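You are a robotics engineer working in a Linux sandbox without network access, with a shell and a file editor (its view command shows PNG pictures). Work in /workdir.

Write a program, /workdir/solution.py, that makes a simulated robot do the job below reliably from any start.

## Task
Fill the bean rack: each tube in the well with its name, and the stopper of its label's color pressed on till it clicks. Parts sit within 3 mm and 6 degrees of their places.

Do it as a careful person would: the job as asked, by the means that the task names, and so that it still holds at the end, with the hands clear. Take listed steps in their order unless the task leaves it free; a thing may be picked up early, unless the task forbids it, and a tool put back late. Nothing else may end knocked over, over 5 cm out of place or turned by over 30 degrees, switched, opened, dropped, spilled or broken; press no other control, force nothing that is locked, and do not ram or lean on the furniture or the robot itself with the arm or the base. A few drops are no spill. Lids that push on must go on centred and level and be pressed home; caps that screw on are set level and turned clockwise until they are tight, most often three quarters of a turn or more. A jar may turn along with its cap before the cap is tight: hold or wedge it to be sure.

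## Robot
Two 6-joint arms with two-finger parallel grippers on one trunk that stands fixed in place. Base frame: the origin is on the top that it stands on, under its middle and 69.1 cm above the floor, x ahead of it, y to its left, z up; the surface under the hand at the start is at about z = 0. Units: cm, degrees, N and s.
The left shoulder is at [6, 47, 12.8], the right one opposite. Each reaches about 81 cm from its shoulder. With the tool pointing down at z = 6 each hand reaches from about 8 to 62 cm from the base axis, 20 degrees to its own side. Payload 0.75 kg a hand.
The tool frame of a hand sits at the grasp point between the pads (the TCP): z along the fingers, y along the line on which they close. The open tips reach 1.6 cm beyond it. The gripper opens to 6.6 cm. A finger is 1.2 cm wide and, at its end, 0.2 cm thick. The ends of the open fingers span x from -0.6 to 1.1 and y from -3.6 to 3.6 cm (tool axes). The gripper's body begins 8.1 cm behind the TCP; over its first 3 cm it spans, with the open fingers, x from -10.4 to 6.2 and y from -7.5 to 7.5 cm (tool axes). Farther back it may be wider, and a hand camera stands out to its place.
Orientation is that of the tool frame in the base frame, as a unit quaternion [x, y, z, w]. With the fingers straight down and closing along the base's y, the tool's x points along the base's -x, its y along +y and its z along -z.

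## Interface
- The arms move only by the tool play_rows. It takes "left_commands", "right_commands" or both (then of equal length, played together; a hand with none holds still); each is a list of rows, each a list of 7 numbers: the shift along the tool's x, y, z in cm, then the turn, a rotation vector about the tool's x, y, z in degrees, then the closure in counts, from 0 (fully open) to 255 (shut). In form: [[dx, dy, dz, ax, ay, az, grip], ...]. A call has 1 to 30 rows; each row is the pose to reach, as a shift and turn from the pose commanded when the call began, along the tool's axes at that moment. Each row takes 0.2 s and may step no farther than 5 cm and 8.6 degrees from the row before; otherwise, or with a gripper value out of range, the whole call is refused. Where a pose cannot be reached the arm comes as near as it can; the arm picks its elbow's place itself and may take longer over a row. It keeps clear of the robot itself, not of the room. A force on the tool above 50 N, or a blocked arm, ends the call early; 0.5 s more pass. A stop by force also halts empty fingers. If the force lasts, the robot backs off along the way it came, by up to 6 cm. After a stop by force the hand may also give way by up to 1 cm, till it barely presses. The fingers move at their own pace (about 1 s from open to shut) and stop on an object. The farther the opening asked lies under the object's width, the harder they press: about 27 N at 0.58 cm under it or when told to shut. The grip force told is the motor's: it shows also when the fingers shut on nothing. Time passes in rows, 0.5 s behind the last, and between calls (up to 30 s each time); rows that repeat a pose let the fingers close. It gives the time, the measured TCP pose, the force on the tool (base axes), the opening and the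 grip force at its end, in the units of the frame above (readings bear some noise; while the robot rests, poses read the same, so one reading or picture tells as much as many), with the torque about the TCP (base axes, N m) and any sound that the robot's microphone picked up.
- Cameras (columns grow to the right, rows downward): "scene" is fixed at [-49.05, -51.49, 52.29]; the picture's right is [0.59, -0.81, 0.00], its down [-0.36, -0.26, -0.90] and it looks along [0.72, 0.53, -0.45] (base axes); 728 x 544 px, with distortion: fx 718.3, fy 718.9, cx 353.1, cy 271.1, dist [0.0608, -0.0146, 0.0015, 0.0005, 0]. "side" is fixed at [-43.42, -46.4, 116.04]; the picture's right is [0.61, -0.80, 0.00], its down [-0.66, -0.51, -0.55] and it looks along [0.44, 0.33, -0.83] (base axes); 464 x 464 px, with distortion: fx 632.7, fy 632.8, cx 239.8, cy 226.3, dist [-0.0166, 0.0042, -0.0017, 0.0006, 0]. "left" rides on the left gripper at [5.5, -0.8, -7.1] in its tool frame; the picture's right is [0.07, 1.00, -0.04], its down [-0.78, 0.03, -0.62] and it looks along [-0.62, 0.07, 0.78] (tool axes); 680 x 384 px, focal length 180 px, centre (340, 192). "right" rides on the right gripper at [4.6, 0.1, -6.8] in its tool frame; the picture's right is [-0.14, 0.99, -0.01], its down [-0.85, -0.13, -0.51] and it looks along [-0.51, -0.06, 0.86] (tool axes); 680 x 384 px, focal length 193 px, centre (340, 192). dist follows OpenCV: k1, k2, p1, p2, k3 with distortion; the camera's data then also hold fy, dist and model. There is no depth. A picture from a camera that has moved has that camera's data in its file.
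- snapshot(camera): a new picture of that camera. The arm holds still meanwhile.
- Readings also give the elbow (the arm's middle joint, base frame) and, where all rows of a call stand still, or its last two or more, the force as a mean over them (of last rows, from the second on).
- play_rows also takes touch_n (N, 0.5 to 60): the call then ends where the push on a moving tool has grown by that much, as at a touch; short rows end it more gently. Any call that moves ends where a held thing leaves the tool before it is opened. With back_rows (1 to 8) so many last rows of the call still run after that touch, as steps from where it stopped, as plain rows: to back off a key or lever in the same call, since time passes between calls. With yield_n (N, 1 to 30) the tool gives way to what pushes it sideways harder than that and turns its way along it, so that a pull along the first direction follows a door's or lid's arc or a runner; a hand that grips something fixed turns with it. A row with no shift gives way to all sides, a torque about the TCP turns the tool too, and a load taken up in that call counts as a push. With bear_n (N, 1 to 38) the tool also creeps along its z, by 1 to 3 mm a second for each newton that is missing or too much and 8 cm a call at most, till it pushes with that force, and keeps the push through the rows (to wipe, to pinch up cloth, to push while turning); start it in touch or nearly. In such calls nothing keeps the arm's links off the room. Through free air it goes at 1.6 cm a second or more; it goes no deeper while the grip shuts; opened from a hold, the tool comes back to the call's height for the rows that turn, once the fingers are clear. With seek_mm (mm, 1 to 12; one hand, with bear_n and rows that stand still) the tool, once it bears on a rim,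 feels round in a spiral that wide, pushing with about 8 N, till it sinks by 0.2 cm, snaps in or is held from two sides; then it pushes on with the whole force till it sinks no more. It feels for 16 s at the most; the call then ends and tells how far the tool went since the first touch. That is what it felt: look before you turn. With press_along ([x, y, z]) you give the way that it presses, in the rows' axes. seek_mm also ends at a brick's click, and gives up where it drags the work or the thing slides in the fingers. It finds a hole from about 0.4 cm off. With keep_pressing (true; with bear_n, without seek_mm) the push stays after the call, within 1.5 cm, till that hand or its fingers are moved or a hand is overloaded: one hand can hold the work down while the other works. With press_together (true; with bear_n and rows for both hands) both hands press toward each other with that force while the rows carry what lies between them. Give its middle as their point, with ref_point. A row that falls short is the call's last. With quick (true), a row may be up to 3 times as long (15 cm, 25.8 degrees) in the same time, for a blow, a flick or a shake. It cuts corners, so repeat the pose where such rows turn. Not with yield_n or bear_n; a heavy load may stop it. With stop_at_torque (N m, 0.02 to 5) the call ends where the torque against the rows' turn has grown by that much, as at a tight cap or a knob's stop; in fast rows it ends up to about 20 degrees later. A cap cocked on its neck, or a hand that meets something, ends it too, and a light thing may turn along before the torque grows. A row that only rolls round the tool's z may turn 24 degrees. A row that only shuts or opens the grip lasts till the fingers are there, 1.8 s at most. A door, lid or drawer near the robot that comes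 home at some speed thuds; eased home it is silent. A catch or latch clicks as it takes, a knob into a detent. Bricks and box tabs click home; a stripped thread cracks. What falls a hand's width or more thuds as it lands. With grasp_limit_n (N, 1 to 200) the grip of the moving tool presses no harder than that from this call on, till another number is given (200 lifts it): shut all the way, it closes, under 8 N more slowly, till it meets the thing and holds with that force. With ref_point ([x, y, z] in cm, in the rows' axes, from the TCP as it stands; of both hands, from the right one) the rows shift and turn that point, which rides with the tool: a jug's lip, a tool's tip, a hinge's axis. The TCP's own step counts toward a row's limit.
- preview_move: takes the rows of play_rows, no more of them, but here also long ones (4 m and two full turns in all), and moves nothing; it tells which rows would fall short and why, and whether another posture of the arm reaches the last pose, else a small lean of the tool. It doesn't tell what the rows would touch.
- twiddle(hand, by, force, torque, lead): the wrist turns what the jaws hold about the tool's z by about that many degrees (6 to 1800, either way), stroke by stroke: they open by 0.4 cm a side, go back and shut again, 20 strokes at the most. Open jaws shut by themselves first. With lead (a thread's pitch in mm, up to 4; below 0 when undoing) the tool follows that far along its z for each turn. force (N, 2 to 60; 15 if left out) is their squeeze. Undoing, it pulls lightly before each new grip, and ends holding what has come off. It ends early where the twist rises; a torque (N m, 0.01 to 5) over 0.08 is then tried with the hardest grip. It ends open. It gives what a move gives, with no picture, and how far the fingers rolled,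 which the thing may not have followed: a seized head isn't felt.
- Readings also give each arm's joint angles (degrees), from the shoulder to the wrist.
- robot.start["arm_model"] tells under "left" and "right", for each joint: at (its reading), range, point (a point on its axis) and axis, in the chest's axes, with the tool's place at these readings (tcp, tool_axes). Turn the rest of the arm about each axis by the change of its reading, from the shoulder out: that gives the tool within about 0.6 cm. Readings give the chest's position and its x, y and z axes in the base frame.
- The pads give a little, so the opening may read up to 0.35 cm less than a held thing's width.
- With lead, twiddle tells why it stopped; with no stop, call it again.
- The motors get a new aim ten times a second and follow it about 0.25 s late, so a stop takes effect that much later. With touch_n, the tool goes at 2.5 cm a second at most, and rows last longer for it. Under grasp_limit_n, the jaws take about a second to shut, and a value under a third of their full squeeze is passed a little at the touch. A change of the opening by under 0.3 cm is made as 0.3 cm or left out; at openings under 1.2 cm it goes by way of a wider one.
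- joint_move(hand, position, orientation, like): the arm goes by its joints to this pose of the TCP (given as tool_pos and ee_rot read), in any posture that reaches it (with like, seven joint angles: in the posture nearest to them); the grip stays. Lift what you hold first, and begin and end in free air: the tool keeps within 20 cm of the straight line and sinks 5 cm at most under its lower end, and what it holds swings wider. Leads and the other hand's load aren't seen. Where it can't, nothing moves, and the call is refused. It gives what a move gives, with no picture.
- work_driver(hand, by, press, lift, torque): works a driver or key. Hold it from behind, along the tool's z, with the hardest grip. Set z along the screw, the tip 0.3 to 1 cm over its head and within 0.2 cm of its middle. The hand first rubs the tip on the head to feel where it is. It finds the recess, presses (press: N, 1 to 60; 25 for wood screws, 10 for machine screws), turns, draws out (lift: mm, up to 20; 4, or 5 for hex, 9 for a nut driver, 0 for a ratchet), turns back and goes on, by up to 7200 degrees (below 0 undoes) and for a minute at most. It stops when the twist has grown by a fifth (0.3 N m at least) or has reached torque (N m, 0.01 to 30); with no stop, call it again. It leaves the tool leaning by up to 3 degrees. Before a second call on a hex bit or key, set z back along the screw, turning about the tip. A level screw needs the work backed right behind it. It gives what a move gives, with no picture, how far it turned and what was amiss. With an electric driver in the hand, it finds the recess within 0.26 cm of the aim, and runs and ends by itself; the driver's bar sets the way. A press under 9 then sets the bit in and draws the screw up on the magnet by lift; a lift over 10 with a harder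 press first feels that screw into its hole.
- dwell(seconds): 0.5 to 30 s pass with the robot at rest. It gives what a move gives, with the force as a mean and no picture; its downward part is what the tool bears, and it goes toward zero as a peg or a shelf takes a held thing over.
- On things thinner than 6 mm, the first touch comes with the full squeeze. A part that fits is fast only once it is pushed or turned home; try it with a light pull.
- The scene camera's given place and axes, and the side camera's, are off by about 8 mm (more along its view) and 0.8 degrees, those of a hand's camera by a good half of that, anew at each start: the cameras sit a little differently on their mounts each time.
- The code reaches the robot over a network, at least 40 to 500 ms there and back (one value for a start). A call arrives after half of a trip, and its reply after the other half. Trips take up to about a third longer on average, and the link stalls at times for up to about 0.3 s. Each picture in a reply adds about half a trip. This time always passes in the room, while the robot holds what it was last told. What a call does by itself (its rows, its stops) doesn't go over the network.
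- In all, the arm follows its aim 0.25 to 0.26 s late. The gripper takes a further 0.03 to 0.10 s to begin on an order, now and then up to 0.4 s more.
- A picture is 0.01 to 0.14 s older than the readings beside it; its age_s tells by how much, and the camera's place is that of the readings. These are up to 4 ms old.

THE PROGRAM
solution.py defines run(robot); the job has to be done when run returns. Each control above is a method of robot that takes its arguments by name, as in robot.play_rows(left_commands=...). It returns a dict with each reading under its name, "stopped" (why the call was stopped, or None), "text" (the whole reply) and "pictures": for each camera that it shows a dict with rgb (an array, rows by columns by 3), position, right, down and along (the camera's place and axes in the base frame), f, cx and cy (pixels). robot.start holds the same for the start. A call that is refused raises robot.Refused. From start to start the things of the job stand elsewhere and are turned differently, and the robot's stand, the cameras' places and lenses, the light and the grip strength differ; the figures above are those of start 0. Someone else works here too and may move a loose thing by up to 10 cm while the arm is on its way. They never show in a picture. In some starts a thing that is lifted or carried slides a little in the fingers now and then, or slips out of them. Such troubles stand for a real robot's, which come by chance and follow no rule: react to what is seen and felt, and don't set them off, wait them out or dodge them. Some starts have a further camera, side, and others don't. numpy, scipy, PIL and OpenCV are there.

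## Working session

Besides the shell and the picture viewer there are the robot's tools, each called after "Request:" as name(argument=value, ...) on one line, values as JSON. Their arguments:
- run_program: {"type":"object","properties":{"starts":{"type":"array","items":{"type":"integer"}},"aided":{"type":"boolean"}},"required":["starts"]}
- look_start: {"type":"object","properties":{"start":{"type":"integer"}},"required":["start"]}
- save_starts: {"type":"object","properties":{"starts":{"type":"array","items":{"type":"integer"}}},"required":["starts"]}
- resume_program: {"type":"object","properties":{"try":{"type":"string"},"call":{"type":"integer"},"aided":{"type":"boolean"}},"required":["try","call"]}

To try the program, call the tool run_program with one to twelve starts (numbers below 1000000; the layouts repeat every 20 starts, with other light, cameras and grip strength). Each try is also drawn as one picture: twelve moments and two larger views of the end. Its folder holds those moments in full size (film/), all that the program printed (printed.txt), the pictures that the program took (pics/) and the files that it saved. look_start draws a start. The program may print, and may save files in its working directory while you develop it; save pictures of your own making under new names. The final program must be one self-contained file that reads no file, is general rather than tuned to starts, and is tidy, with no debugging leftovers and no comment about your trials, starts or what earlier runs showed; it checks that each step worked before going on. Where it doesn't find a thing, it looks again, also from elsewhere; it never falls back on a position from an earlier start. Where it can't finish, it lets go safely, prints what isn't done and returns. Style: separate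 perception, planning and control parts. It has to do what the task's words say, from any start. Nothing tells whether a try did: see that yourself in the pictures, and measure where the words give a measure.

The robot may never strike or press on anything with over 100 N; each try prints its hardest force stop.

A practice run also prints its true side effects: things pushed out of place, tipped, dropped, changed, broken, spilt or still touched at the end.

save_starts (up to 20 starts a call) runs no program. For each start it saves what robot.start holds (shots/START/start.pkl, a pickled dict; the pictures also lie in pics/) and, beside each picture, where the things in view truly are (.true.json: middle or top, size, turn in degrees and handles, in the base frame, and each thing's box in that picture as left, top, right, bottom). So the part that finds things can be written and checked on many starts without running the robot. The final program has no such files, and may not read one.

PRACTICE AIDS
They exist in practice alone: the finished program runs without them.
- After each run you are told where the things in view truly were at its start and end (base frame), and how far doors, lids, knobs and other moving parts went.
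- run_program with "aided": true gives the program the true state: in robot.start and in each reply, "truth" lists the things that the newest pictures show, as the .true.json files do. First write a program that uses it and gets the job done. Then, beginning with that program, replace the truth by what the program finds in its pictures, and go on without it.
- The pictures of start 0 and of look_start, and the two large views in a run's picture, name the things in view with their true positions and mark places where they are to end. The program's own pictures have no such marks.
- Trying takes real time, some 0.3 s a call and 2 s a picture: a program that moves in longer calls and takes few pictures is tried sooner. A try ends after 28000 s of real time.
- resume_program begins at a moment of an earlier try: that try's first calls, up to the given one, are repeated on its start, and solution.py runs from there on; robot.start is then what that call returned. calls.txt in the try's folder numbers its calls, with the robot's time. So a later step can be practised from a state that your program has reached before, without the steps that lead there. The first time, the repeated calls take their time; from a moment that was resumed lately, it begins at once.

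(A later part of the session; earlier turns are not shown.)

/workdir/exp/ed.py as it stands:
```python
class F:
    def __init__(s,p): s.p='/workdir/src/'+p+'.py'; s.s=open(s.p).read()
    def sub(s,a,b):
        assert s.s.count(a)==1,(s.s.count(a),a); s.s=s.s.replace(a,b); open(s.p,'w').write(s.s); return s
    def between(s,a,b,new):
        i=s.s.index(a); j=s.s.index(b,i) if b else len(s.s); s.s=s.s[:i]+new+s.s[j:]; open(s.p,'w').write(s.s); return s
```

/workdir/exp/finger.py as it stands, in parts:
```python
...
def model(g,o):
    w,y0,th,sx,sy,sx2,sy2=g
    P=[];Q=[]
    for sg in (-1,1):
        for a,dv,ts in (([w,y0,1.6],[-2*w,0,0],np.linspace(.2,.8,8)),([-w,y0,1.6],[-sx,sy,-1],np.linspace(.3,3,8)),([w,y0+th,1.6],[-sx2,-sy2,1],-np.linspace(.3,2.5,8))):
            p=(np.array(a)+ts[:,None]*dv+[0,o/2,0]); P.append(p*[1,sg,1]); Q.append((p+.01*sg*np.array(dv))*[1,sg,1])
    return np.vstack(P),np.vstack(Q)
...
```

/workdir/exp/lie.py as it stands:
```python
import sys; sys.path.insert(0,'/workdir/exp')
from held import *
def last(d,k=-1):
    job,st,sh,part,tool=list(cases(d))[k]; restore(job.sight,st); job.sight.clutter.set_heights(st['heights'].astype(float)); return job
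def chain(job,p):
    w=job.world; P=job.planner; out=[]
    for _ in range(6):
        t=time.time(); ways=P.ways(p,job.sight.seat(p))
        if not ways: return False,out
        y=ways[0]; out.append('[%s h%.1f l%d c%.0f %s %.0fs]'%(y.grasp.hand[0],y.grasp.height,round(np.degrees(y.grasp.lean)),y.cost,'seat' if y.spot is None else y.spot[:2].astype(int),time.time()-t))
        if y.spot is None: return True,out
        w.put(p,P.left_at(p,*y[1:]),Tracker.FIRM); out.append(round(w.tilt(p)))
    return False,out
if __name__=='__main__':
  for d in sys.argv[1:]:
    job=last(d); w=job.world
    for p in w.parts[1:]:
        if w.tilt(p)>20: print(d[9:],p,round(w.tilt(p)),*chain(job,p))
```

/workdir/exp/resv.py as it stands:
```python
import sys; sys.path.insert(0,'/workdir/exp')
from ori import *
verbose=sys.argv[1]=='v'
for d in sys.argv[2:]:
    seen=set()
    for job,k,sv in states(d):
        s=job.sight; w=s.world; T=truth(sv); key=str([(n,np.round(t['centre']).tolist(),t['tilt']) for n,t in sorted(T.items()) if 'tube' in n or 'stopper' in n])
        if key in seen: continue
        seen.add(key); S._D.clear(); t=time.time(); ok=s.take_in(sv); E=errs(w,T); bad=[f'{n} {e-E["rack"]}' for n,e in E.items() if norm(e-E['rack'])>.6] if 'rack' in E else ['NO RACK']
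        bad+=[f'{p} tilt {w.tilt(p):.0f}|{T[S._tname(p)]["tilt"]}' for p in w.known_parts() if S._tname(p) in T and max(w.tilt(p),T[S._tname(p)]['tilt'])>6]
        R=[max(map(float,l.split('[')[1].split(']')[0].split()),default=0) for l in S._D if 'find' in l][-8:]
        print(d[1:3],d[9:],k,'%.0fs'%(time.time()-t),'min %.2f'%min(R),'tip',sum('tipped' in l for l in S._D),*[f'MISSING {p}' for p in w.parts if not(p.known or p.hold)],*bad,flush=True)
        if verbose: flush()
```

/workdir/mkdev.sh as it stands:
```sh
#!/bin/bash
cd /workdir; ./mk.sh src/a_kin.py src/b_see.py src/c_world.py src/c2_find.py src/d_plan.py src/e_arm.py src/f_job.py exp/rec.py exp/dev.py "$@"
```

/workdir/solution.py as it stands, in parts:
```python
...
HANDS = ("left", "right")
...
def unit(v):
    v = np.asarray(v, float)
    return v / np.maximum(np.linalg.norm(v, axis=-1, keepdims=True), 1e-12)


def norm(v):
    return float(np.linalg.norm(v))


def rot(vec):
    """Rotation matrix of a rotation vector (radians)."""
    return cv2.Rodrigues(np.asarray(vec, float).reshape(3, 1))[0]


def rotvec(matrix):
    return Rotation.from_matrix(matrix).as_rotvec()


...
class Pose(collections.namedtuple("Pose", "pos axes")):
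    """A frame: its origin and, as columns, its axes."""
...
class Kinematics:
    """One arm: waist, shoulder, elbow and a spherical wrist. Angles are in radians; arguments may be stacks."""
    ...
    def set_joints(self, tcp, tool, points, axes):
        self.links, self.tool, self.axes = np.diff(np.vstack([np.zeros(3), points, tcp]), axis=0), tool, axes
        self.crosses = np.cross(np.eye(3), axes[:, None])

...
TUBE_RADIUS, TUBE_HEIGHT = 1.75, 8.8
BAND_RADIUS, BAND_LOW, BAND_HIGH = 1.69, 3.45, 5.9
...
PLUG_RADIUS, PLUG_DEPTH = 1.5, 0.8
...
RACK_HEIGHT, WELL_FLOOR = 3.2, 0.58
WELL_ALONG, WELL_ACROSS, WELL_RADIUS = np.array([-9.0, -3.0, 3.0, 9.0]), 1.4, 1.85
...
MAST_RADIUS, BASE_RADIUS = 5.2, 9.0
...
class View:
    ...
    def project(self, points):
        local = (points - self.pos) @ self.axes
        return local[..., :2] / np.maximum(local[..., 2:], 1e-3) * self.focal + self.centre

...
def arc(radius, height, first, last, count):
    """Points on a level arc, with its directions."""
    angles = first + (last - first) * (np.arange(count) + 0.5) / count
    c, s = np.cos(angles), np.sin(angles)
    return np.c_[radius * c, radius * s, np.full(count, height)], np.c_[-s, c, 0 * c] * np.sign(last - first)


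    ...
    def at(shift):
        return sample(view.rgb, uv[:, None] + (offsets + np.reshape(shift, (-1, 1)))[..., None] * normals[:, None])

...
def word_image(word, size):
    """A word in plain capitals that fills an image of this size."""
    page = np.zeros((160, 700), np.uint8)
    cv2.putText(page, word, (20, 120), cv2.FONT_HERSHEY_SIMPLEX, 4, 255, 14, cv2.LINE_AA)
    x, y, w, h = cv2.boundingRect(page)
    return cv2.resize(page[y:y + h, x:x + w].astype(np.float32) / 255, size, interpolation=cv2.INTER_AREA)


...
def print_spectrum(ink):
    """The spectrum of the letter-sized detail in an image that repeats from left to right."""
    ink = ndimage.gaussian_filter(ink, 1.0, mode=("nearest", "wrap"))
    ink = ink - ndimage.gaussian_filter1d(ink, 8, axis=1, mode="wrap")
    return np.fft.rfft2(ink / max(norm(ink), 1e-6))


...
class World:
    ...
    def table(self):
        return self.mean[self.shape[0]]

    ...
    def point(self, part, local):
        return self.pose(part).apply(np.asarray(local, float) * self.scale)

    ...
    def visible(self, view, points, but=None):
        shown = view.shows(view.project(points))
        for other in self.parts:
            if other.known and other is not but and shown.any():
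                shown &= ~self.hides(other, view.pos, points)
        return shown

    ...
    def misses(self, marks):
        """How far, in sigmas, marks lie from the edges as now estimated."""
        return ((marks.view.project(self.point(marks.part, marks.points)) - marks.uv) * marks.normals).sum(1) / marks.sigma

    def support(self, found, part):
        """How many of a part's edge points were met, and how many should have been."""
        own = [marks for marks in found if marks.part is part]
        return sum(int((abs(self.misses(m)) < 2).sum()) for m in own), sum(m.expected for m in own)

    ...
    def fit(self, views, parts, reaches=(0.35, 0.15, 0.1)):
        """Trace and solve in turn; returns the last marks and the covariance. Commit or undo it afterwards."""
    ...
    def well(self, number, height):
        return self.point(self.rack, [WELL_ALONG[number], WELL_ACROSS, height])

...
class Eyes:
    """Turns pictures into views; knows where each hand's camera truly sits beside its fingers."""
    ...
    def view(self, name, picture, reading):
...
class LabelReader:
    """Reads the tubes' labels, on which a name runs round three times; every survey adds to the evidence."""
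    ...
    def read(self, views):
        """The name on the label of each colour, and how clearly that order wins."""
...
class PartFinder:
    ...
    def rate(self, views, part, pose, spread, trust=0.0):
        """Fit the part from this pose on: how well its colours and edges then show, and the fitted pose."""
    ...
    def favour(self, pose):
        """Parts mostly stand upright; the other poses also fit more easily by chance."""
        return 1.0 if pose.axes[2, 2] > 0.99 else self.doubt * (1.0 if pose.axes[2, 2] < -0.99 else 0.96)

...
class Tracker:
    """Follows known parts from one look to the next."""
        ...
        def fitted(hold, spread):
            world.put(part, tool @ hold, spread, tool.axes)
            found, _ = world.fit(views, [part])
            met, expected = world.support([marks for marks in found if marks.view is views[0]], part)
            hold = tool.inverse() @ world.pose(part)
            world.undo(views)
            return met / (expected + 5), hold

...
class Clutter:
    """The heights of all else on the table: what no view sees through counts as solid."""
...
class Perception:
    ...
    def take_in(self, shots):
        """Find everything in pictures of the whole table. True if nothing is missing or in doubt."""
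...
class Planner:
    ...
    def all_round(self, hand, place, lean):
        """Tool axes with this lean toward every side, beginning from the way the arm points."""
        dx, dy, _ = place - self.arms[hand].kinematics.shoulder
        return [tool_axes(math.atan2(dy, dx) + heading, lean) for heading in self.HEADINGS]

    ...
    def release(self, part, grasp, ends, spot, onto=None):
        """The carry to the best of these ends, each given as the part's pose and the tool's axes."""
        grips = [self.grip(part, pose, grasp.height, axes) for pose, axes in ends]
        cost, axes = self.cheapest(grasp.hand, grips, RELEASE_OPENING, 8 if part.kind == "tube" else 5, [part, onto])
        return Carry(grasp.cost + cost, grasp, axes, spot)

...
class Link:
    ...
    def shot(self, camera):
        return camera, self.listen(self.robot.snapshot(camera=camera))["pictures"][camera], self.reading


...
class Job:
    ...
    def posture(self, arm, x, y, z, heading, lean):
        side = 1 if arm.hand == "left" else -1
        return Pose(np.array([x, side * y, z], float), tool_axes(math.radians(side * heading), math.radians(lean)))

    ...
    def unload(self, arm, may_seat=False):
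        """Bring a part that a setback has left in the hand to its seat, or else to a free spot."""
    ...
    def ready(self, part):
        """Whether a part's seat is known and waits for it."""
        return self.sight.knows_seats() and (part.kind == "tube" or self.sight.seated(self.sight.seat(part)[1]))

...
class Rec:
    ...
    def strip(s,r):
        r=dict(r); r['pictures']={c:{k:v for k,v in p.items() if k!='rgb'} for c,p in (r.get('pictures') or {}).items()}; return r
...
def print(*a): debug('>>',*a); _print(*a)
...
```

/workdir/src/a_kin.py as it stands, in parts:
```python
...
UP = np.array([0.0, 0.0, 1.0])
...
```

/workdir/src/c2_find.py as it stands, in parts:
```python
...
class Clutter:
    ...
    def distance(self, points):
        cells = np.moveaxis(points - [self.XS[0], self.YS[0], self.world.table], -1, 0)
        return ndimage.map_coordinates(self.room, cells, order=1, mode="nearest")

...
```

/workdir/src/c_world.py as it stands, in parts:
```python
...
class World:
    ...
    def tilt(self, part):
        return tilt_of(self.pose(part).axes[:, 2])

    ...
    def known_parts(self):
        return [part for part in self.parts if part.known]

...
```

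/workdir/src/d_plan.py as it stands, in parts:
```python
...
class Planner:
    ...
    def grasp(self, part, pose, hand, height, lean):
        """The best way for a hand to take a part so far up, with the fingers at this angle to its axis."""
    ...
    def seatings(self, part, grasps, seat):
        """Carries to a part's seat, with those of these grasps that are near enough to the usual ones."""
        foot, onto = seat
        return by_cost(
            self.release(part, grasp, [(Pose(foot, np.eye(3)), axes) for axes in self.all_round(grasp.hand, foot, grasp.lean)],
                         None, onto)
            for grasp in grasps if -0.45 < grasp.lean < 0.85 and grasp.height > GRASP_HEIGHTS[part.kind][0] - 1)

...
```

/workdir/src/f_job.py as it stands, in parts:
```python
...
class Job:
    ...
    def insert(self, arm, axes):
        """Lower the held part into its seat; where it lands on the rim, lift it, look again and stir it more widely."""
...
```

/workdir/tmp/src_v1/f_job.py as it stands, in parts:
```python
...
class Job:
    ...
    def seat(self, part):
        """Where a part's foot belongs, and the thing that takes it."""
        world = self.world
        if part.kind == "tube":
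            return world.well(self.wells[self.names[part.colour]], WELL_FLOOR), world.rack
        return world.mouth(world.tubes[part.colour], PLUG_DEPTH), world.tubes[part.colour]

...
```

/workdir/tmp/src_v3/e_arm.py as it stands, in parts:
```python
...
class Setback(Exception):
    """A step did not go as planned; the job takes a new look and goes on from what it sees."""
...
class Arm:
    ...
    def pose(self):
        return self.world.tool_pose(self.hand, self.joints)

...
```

```bash
cd /workdir && export OPENBLAS_NUM_THREADS=1 && python - <<'E'
import sys; sys.path.insert(0,'exp')
from ed import F
p=F('d_plan')
p.sub('''        grasps, upright = self.grasps(part, pose), pose.axes[2, 2] > 0.97
        ways = self.seatings(part, grasps, seat) if upright else []
''','''        upright, vacant = pose.axes[2, 2] > 0.97, self.vacant(part, seat)
        if upright and not vacant and pose.pos[2] < self.world.table + 0.3:
            return []
        grasps = self.grasps(part, pose)
        ways = self.seatings(part, grasps, seat) if upright and vacant else []
''')
p.sub('''    def cost_onward(self, part, carry, seat):''','''    def vacant(self, part, seat):
        """Whether no part of another colour stands or lies where this one belongs."""
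        core = seat[0] + np.linspace(0, part.height * UP, 8)
        return all(self.world.distance(other, core).min() > part.radius + 0.2
                   for other in self.world.known_parts() if other.colour not in (None, part.colour) and not other.hold)

    def cost_onward(self, part, carry, seat):''')
p.sub('''self.seatings(part, held, seat) if seat else []''','''self.seatings(part, held, seat) if seat and self.vacant(part, seat) else []''')
j=F('f_job')
j.sub('''        """Far-leaning carries go while the rack is empty, cramped and stubborn ones last; else the hand that is out goes on."""
        return (max(way.cost, 6.0) - 2 * (way.axes[2, 0] < -0.45) + (self.arms[way.grasp.hand].pose.pos[2] > 28)
                + 20 * max(self.attempts[part] - 2, 0))
''','''        """Fallen parts go first, then far-leaning carries; cramped and stubborn ones last. Else the hand that is out goes on."""
        fallen, leaning = self.world.tilt(part) > 14, way.axes[2, 0] < -0.45
        parked = self.arms[way.grasp.hand].pose.pos[2] > 28
        return max(way.cost, 6.0) - 25 * fallen - 2 * leaning + parked + 20 * max(self.attempts[part] - 2, 0)
''')
j.sub('''        if not options:
            raise Setback("nothing that is left to do can be seen and reached")
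''','''        self.idle = 0 if options else self.idle + 1
        if not options:
            raise Setback("nothing that is left to do can be seen and reached")
''')
j.sub('''                if setbacks >= self.MOST_SETBACKS:''','''                if setbacks >= self.MOST_SETBACKS or self.idle >= self.MOST_IDLE:''')
j.sub('''MOST_STEPS, MOST_SETBACKS = 60, 16''','''MOST_STEPS, MOST_SETBACKS, MOST_IDLE = 60, 16, 4''')
j.sub('''        self.surveyed = False

''','''        self.surveyed, self.idle = False, 0

''')
j.sub('''for name in self.sight.fixed_cameras] + shots):
''','''for name in self.sight.fixed_cameras] + shots) and not self.idle:
''')
j.sub('''    MOST_SETBACKS = 10  # DEV2
''','')
e=F('e_arm')
s=e.s.replace(', **options','')
open(e.p,'w').write(s)
E
grep -n "options" src/e_arm.py; ./mkdev.sh; sed -n '/    def advance/,$p' src/f_job.py; timeout 300 python exp/lie.py 012_start22 012_start30
```

```text
2286 solution.py
    def advance(self):
        """Do the next step: tubes first, then their stoppers."""
        for arm in self.arms.values():
            if arm.part:
                self.attempts[arm.part] += 1
                return self.unload(arm, self.ready(arm.part) and arm.part not in self.misfits and self.attempts[arm.part] % 4)
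        parts = [part for part in self.undone() if part.known and self.ready(part)]
        for part in parts:
            if self.sight.seated(part) and part not in self.misfits:
                return self.press_home(part)
        options = []
        for kind in ("tube", "stopper"):
            for part in parts:
                ways = self.planner.ways(part, self.sight.seat(part)) if part.kind == kind else []
                if ways:
                    options.append((part, ways[max(self.attempts[part] - 1, 0) % len(ways)]))
            if any(self.attempts[part] < 4 for part, _ in options):
                break
        self.idle = 0 if options else self.idle + 1
        if not options:
            raise Setback("nothing that is left to do can be seen and reached")
        return self.carry(*min(options, key=lambda option: self.effort(*option)))

    def effort(self, part, way):
        """Fallen parts go first, then far-leaning carries; cramped and stubborn ones last. Else the hand that is out goes on."""
        fallen, leaning = self.world.tilt(part) > 14, way.axes[2, 0] < -0.45
        parked = self.arms[way.grasp.hand].pose.pos[2] > 28
        return max(way.cost, 6.0) - 25 * fallen - 2 * leaning + parked + 20 * max(self.attempts[part] - 2, 0)

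    def work(self):
        setbacks = 0
        for _ in range(self.MOST_STEPS):
            try:
                if not (self.surveyed and self.undone()):
                    self.survey()
                    if not self.undone():
                        return
                self.advance()
            except Setback as setback:
                print(f"Setback: {setback}.")
                setbacks, self.surveyed = setbacks + 1, False
                if setbacks >= self.MOST_SETBACKS or self.idle >= self.MOST_IDLE:
                    return

    def ease_down(self, arm):
        """Lower the held part onto whatever is under it, and let go."""
        self.lower(arm, self.world.table, depth=math.inf)
        self.let_go(arm, arm.pose @ arm.part.hold, Tracker.TURNED)

    def finish(self):
        """Put down whatever is still held, on a free spot or else right below, and take the hands away."""
        for arm in sorted(self.arms.values(), key=lambda arm: arm.pose.pos[2]):
            for step, laden in ((self.unload, True), (self.ease_down, True), (self.park, False)):
                try:
                    if bool(arm.part) == laden:
                        step(arm)
                except Setback as setback:
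                    print(f"Setback: {setback}.")


def run(robot):
    job = Job(robot)
    job.work()
    job.finish()
    print("Not done: " + ", ".join(map(str, job.undone())) if job.undone() else "The bean rack is filled.")
22 red tube 90 True ['[r h4.6 l105 c20 [14 -4] 1s]', 90, '[r h6.7 l62 c10 [14 -4] 1s]', 0, '[l h6.7 l0 c0 seat 0s]']
30 yellow tube 90 True ['[l h6.7 l-62 c11 [16 -2] 1s]', 0, '[r h6.7 l0 c0 seat 0s]']
```

```bash
cd /workdir && cat > src/0_head.py <<'E'
"""Fill the bean rack: each tube into the well with its name, then the stopper of its label's colour pressed on.

Perception  finds the rack, the tubes, the stoppers and all else on the table in pictures, reads the cards and the
            labels, and estimates the cameras' and the arms' errors together with the places of the parts.
Planning    chooses hands, grasps, spots to set a part down on, and routes that keep clear of things.
Control     moves the soft arms, checks each step by sight, grip, depth or sound, and looks anew after a setback.

Lengths are in cm, forces in N and angles in radians unless degrees are named.
"""
E
cat > mkfinal.sh <<'E'
#!/bin/bash
cd /workdir; python - <<'P'
out=[]
for f in 'a_kin b_see c_world c2_find d_plan e_arm f_job'.split():
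    out.append(''.join(l for l in open(f'src/{f}.py') if not l.rstrip().endswith(('# DEV','# DEV2'))).strip('\n'))
open('solution.py','w').write(open('src/0_head.py').read()+'\n'+'\n\n\n'.join(out)+'\n')
P
python -m py_compile solution.py && wc -l solution.py; grep -nE "debug|truth|open\(|DEV" solution.py
E
chmod +x mkfinal.sh; ./mkfinal.sh; python -m pyflakes solution.py; awk 'length>120{n++} length>m{m=length} END{print n,m}' solution.py; python - <<'E'
import ast,re,collections
s=open('/workdir/solution.py').read(); W=collections.Counter(re.findall(r'[A-Za-z_]\w*',s))
t=ast.parse(s)
names={n.name for n in ast.walk(t) if isinstance(n,(ast.FunctionDef,ast.ClassDef))}|{n.id for n in ast.walk(t) if isinstance(n,ast.Name) and isinstance(n.ctx,ast.Store)}|{n.attr for n in ast.walk(t) if isinstance(n,ast.Attribute) and isinstance(n.ctx,ast.Store)}
print([n for n in names if W[n]<2])
for f in ast.walk(t):
    if isinstance(f,ast.FunctionDef):
        L={n.id for n in ast.walk(f) if isinstance(n,ast.Name) and isinstance(n.ctx,ast.Load)}
        u={n.id for n in ast.walk(f) if isinstance(n,ast.Name) and isinstance(n.ctx,ast.Store)}|{a.arg for a in f.args.args}
        if u-L-{'_','self'}: print(f.name,u-L-{'_','self'})
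E
```

```text
2225 solution.py
39 132
['__str__', '__matmul__', 'run']
of_view {'view'}
read {'row'}
python3.13: No module named pyflakes
```

```bash
cd /workdir && for f in src/[a-f]*.py; do awk -v f=$(basename $f .py) 'length>120 && !/# DEV/{print f":"FNR":"$0}' $f; done
```

```text
a_kin:78:        return Pose(self.pos + share * (other.pos - self.pos), self.axes @ rot(share * rotvec(self.axes.T @ other.axes)))
a_kin:92:        self.set_joints(np.array(model["tcp"]) + chest, Rotation.from_matrix(np.transpose(model["tool_axes"])).as_matrix(),
a_kin:143:        wrist = [np.arctan2(rest[1, 2], rest[0, 2]), np.arccos(np.clip(rest[2, 2], -1, 1)), np.arctan2(rest[2, 1], -rest[2, 0])]
b_see:197:        outside = np.array([arc(BAND_RADIUS, height, -1, 1, 2)[0] for height in (-2.3, 2.1)] + [[[0, -2.6, 0], [0, 2.6, 0]]])
b_see:199:    return [middles[:, None] + points.reshape(-1, 3) @ frame for points in (inside, outside, dark)], len(outside), 2 * breadth[:, 0]
b_see:291:        inner, outer, *middle = (np.log(at(s) + 20.0) @ [-0.6, 0, 1] for s in (-gap, gap, -0.3 * width, 0.0, 0.3 * width))
c2_find:49:        return self.world.visible(view, points, but=self.rack).mean(), view.focal[0] / norm(way) * abs(unit(way)[2]) ** 0.5
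c2_find:102:        """Find the rack by its edges and its cards. Returns the well of each name, which may be known already, or None."""
c2_find:160:        self.models = np.array([[print_spectrum(np.pad(word_image(name, (width, 28 - 2 * edge)), ((edge, edge), (0, 80 - width))))
c2_find:168:        sharpness = np.minimum(np.linalg.norm(uv[0] - uv[-1], axis=1) / 19, np.linalg.norm(np.gradient(uv[14], axis=0), axis=1))
c2_find:169:        shown = (((view.pos - points[14]) * outward).sum(axis=1) > 0) & world.visible(view, points[::9], but=tube).all(axis=0)
c2_find:229:        """For each place, the mean likeness over the views that would show the part; nearer to trust where they are few."""
c2_find:269:                seats += [world.well(number, WELL_FLOOR + TUBE_HEIGHT - PLUG_DEPTH) for number in range(len(WELL_ALONG))]
c2_find:283:        return core[:, 2].min() > world.table + 0.5 and all(world.distance(other, core).min() > -0.2 for other in others)
c2_find:290:        met, expected = sum(np.exp(-world.misses(marks) ** 2 / 2).sum() for marks in found), world.support(found, part)[1]
c2_find:319:        """Look for a part where it was, upright on the table, in the rack, then anywhere and anyhow. A sighting, or None."""
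c2_find:344:        sightings = [found._replace(rating=self.rate(views, stopper, *found[1:], trust=0.5)[0] * self.favour(found.pose))]
c2_find:404:                better, hold = max((fitted(hold, spread) for hold in sorted(holds, key=traced)[-4:]), key=lambda fit: fit[0])
c2_find:420:        self.off_robot = np.all([np.linalg.norm((ground - base)[..., :2], axis=-1) > radius for base, radius in bases], axis=0)
c2_find:462:    """What the robot knows of its workplace: where things are, what the wells and tubes are called, what is in the way."""
c2_find:468:        self.eyes, self.tracker, self.labels = Eyes(self.world, kinematics), Tracker(self.world), LabelReader(self.world)
c2_find:469:        self.clutter = Clutter(self.world, [(kinematics[hand].shoulder, 16) for hand in HANDS] + [(0 * UP, MAST_RADIUS + 2)])
c_world:164:            beyond = np.stack([np.hypot(local[..., 0], local[..., 1]) - part.radius, abs(local[..., 2]) - part.height / 2], -1)
c_world:211:        return ((marks.view.project(self.point(marks.part, marks.points)) - marks.uv) * marks.normals).sum(1) / marks.sigma
d_plan:25:    return sorted((way._replace(cost=way.cost + extra) for way in ways if way.cost + extra < math.inf), key=lambda way: way.cost)
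d_plan:39:    ANY_LEANS = np.radians([0, 180] + [way * lean for lean in (20, 40, 52, 62, 75, 90, 105, 128, 140, 160) for way in (1, -1)])
d_plan:108:        """The tool pose with these axes that has the pads so far up a part with this pose, and the tips off the table."""
d_plan:145:            self.release(part, grasp, [(Pose(foot, np.eye(3)), axes) for axes in self.all_round(grasp.hand, foot, grasp.lean)],
d_plan:166:        reach = np.max([np.linalg.norm((spots - arm.kinematics.shoulder)[:, :2], axis=1) for arm in self.arms.values()], axis=0)
d_plan:203:        """The carry that brings a held part to its seat, if one is given and in reach, or else to a free spot; or None."""
d_plan:231:        """Poses that lead up to a height: straight up past the parts, then drawing in rather than stretching the arm."""
d_plan:281:                most, legs = room, [leg for leg in (paths[0][1:tops[0] + 1], across, paths[1][:tops[1]][::-1]) if len(leg)]
f_job:21:        kinematics = {hand: Kinematics(start["arm_model"][hand], np.round(start["chest position"], 1)) for hand in HANDS}
f_job:78:            goals = [self.posture(arm, *place, self.PARK[3], share * lean) for share in (1, 0.5, 0) for place in self.LADEN_PARKS]
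f_job:106:            if self.sight.take_in([self.link.shot(name) for name in self.sight.fixed_cameras] + shots) and not self.idle:
f_job:111:        """Take a picture from the hand, and from a fixed camera if asked. A setback if things are not where they were."""
f_job:164:        """Lower the held part, under a light push, to the floor of a hole of this depth. Returns how far it stays above."""
f_job:305:                return self.unload(arm, self.ready(arm.part) and arm.part not in self.misfits and self.attempts[arm.part] % 4)
f_job:324:        """Fallen parts go first, then far-leaning carries; cramped and stubborn ones last. Else the hand that is out goes on."""
```

```bash
cd /workdir && export OPENBLAS_NUM_THREADS=1 && cp solution.py tmp/before_wrap.py && python - <<'E'
R={
('a_kin',78):'''        return Pose(self.pos + share * (other.pos - self.pos),
                    self.axes @ rot(share * rotvec(self.axes.T @ other.axes)))''',
('a_kin',92):'''        tool = Rotation.from_matrix(np.transpose(model["tool_axes"])).as_matrix()
        self.set_joints(np.array(model["tcp"]) + chest, tool,''',
('a_kin',143):'''        wrist = [np.arctan2(rest[1, 2], rest[0, 2]), np.arccos(np.clip(rest[2, 2], -1, 1)),
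                 np.arctan2(rest[2, 1], -rest[2, 0])]''',
('b_see',197):'''        outside = np.array([arc(BAND_RADIUS, height, -1, 1, 2)[0] for height in (-2.3, 2.1)]
                           + [[[0, -2.6, 0], [0, 2.6, 0]]])''',
('b_see',199):'''    groups = [middles[:, None] + points.reshape(-1, 3) @ frame for points in (inside, outside, dark)]
    return groups, len(outside), 2 * breadth[:, 0]''',
('b_see',291):'''        inner, outer, *middle = (np.log(at(shift) + 20.0) @ [-0.6, 0, 1]
                                 for shift in (-gap, gap, -0.3 * width, 0.0, 0.3 * width))''',
('c2_find',49):'''        zoom = view.focal[0] / norm(way) * abs(unit(way)[2]) ** 0.5
        return self.world.visible(view, points, but=self.rack).mean(), zoom''',
('c2_find',102):'''        """Find the rack by its edges and cards. Returns the well of each name, which may be known already, or None."""''',
('c2_find',160):'''        self.models = np.array([[print_spectrum(np.pad(word_image(name, (width, 28 - 2 * edge)),
                                                       ((edge, edge), (0, 80 - width))))''',
('c2_find',168):'''        sharpness = np.minimum(np.linalg.norm(uv[0] - uv[-1], axis=1) / 19,
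                               np.linalg.norm(np.gradient(uv[14], axis=0), axis=1))''',
('c2_find',169):'''        facing = ((view.pos - points[14]) * outward).sum(axis=1) > 0
        shown = facing & world.visible(view, points[::9], but=tube).all(axis=0)''',
('c2_find',229):'''        """For each place, the mean likeness over the views that would show the part; near trust where they are few."""''',
('c2_find',269):'''                seats += [world.well(number, WELL_FLOOR + TUBE_HEIGHT - PLUG_DEPTH)
                          for number in range(len(WELL_ALONG))]''',
('c2_find',283):'''        apart = all(world.distance(other, core).min() > -0.2 for other in others)
        return apart and core[:, 2].min() > world.table + 0.5''',
('c2_find',290):'''        met = sum(np.exp(-world.misses(marks) ** 2 / 2).sum() for marks in found)
        expected = world.support(found, part)[1]''',
('c2_find',319):'''        """Look where a part was, upright on the table, in the rack, then anywhere and anyhow. A sighting, or None."""''',
('c2_find',344):'''        rating, _ = self.rate(views, stopper, found.pose, found.spread, trust=0.5)
        sightings = [found._replace(rating=rating * self.favour(found.pose))]''',
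('c2_find',404):'''                fits = [fitted(hold, spread) for hold in sorted(holds, key=traced)[-4:]]
                better, hold = max(fits, key=lambda fit: fit[0])''',
('c2_find',420):'''        self.off_robot = np.all([np.linalg.norm((ground - base)[..., :2], axis=-1) > radius
                                 for base, radius in bases], axis=0)''',
('c2_find',462):'''    """What the robot knows: where things are, what the wells and tubes are called, and what is in the way."""''',
('c2_find',468):'''        self.eyes, self.tracker = Eyes(self.world, kinematics), Tracker(self.world)
        self.labels = LabelReader(self.world)''',
('c2_find',469):'''        bases = [(kinematics[hand].shoulder, 16) for hand in HANDS] + [(np.zeros(3), MAST_RADIUS + 2)]
        self.clutter = Clutter(self.world, bases)''',
('c_world',164):'''            beyond = np.stack([np.hypot(local[..., 0], local[..., 1]) - part.radius,
                               abs(local[..., 2]) - part.height / 2], -1)''',
('c_world',211):'''        offsets = marks.view.project(self.point(marks.part, marks.points)) - marks.uv
        return (offsets * marks.normals).sum(1) / marks.sigma''',
('d_plan',25):'''    """The possible ones of these ways, each dearer by extra, the cheapest first."""
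    dearer = (way._replace(cost=way.cost + extra) for way in ways)
    return sorted((way for way in dearer if way.cost < math.inf), key=lambda way: way.cost)''',
('d_plan',39):'''    ANY_LEANS = np.radians([0, 180] + [way * lean for lean in (20, 40, 52, 62, 75, 90, 105, 128, 140, 160)
                                       for way in (1, -1)])''',
('d_plan',108):'''        """The tool pose with these axes that has the pads so far up a part in this pose, and the tips off the table."""''',
('d_plan',145):'''            self.release(part, grasp,
                         [(Pose(foot, np.eye(3)), axes) for axes in self.all_round(grasp.hand, foot, grasp.lean)],''',
('d_plan',166):'''        reach = np.max([np.hypot(*(spots - arm.kinematics.shoulder)[:, :2].T) for arm in self.arms.values()], axis=0)''',
('d_plan',203):'''        """The carry of a held part to its seat, if one is given and in reach, or else to a free spot; or None."""''',
('d_plan',231):'''        """Poses that lead up to a height: straight up past the parts, then drawing in rather than stretching."""''',
('d_plan',281):'''                up, down = paths[0][1:tops[0] + 1], paths[1][:tops[1]][::-1]
                most, legs = room, [leg for leg in (up, across, down) if len(leg)]''',
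('f_job',21):'''        chest = np.round(start["chest position"], 1)
        kinematics = {hand: Kinematics(start["arm_model"][hand], chest) for hand in HANDS}''',
('f_job',78):'''            goals = [self.posture(arm, *place, self.PARK[3], share * lean)
                     for share in (1, 0.5, 0) for place in self.LADEN_PARKS]''',
('f_job',106):'''            complete = self.sight.take_in([self.link.shot(name) for name in self.sight.fixed_cameras] + shots)
            if complete and not self.idle:''',
('f_job',111):'''        """Look from the hand, and from a fixed camera if asked. A setback if things are not where they were."""''',
('f_job',164):'''        """Lower the held part with a light push to the floor of a hole this deep. Returns how far it stays above."""''',
('f_job',305):'''                hopeful = arm.part not in self.misfits and self.attempts[arm.part] % 4 > 0
                return self.unload(arm, hopeful and self.ready(arm.part))''',
('f_job',324):'''        """Fallen parts go first, then far-leaning carries; cramped and stubborn ones last. A parked hand waits."""''',
}
for f in {k[0] for k in R}:
    L=open(f'src/{f}.py').read().split('\n')
    for (g,n),t in R.items():
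        if g==f: assert len(L[n-1])>120; L[n-1]=t
    open(f'src/{f}.py','w').write('\n'.join(L))
E
./mkdev.sh; timeout 200 python exp/resv.py q 012_start26; ./mkfinal.sh; awk 'length>120' solution.py
```

```text
2315 solution.py
12 26 0 22s min 0.76 tip 1
12 26 1 6s min 0.77 tip 0 red stopper tilt 180|180
12 26 2 5s min 0.77 tip 0
2254 solution.py
```

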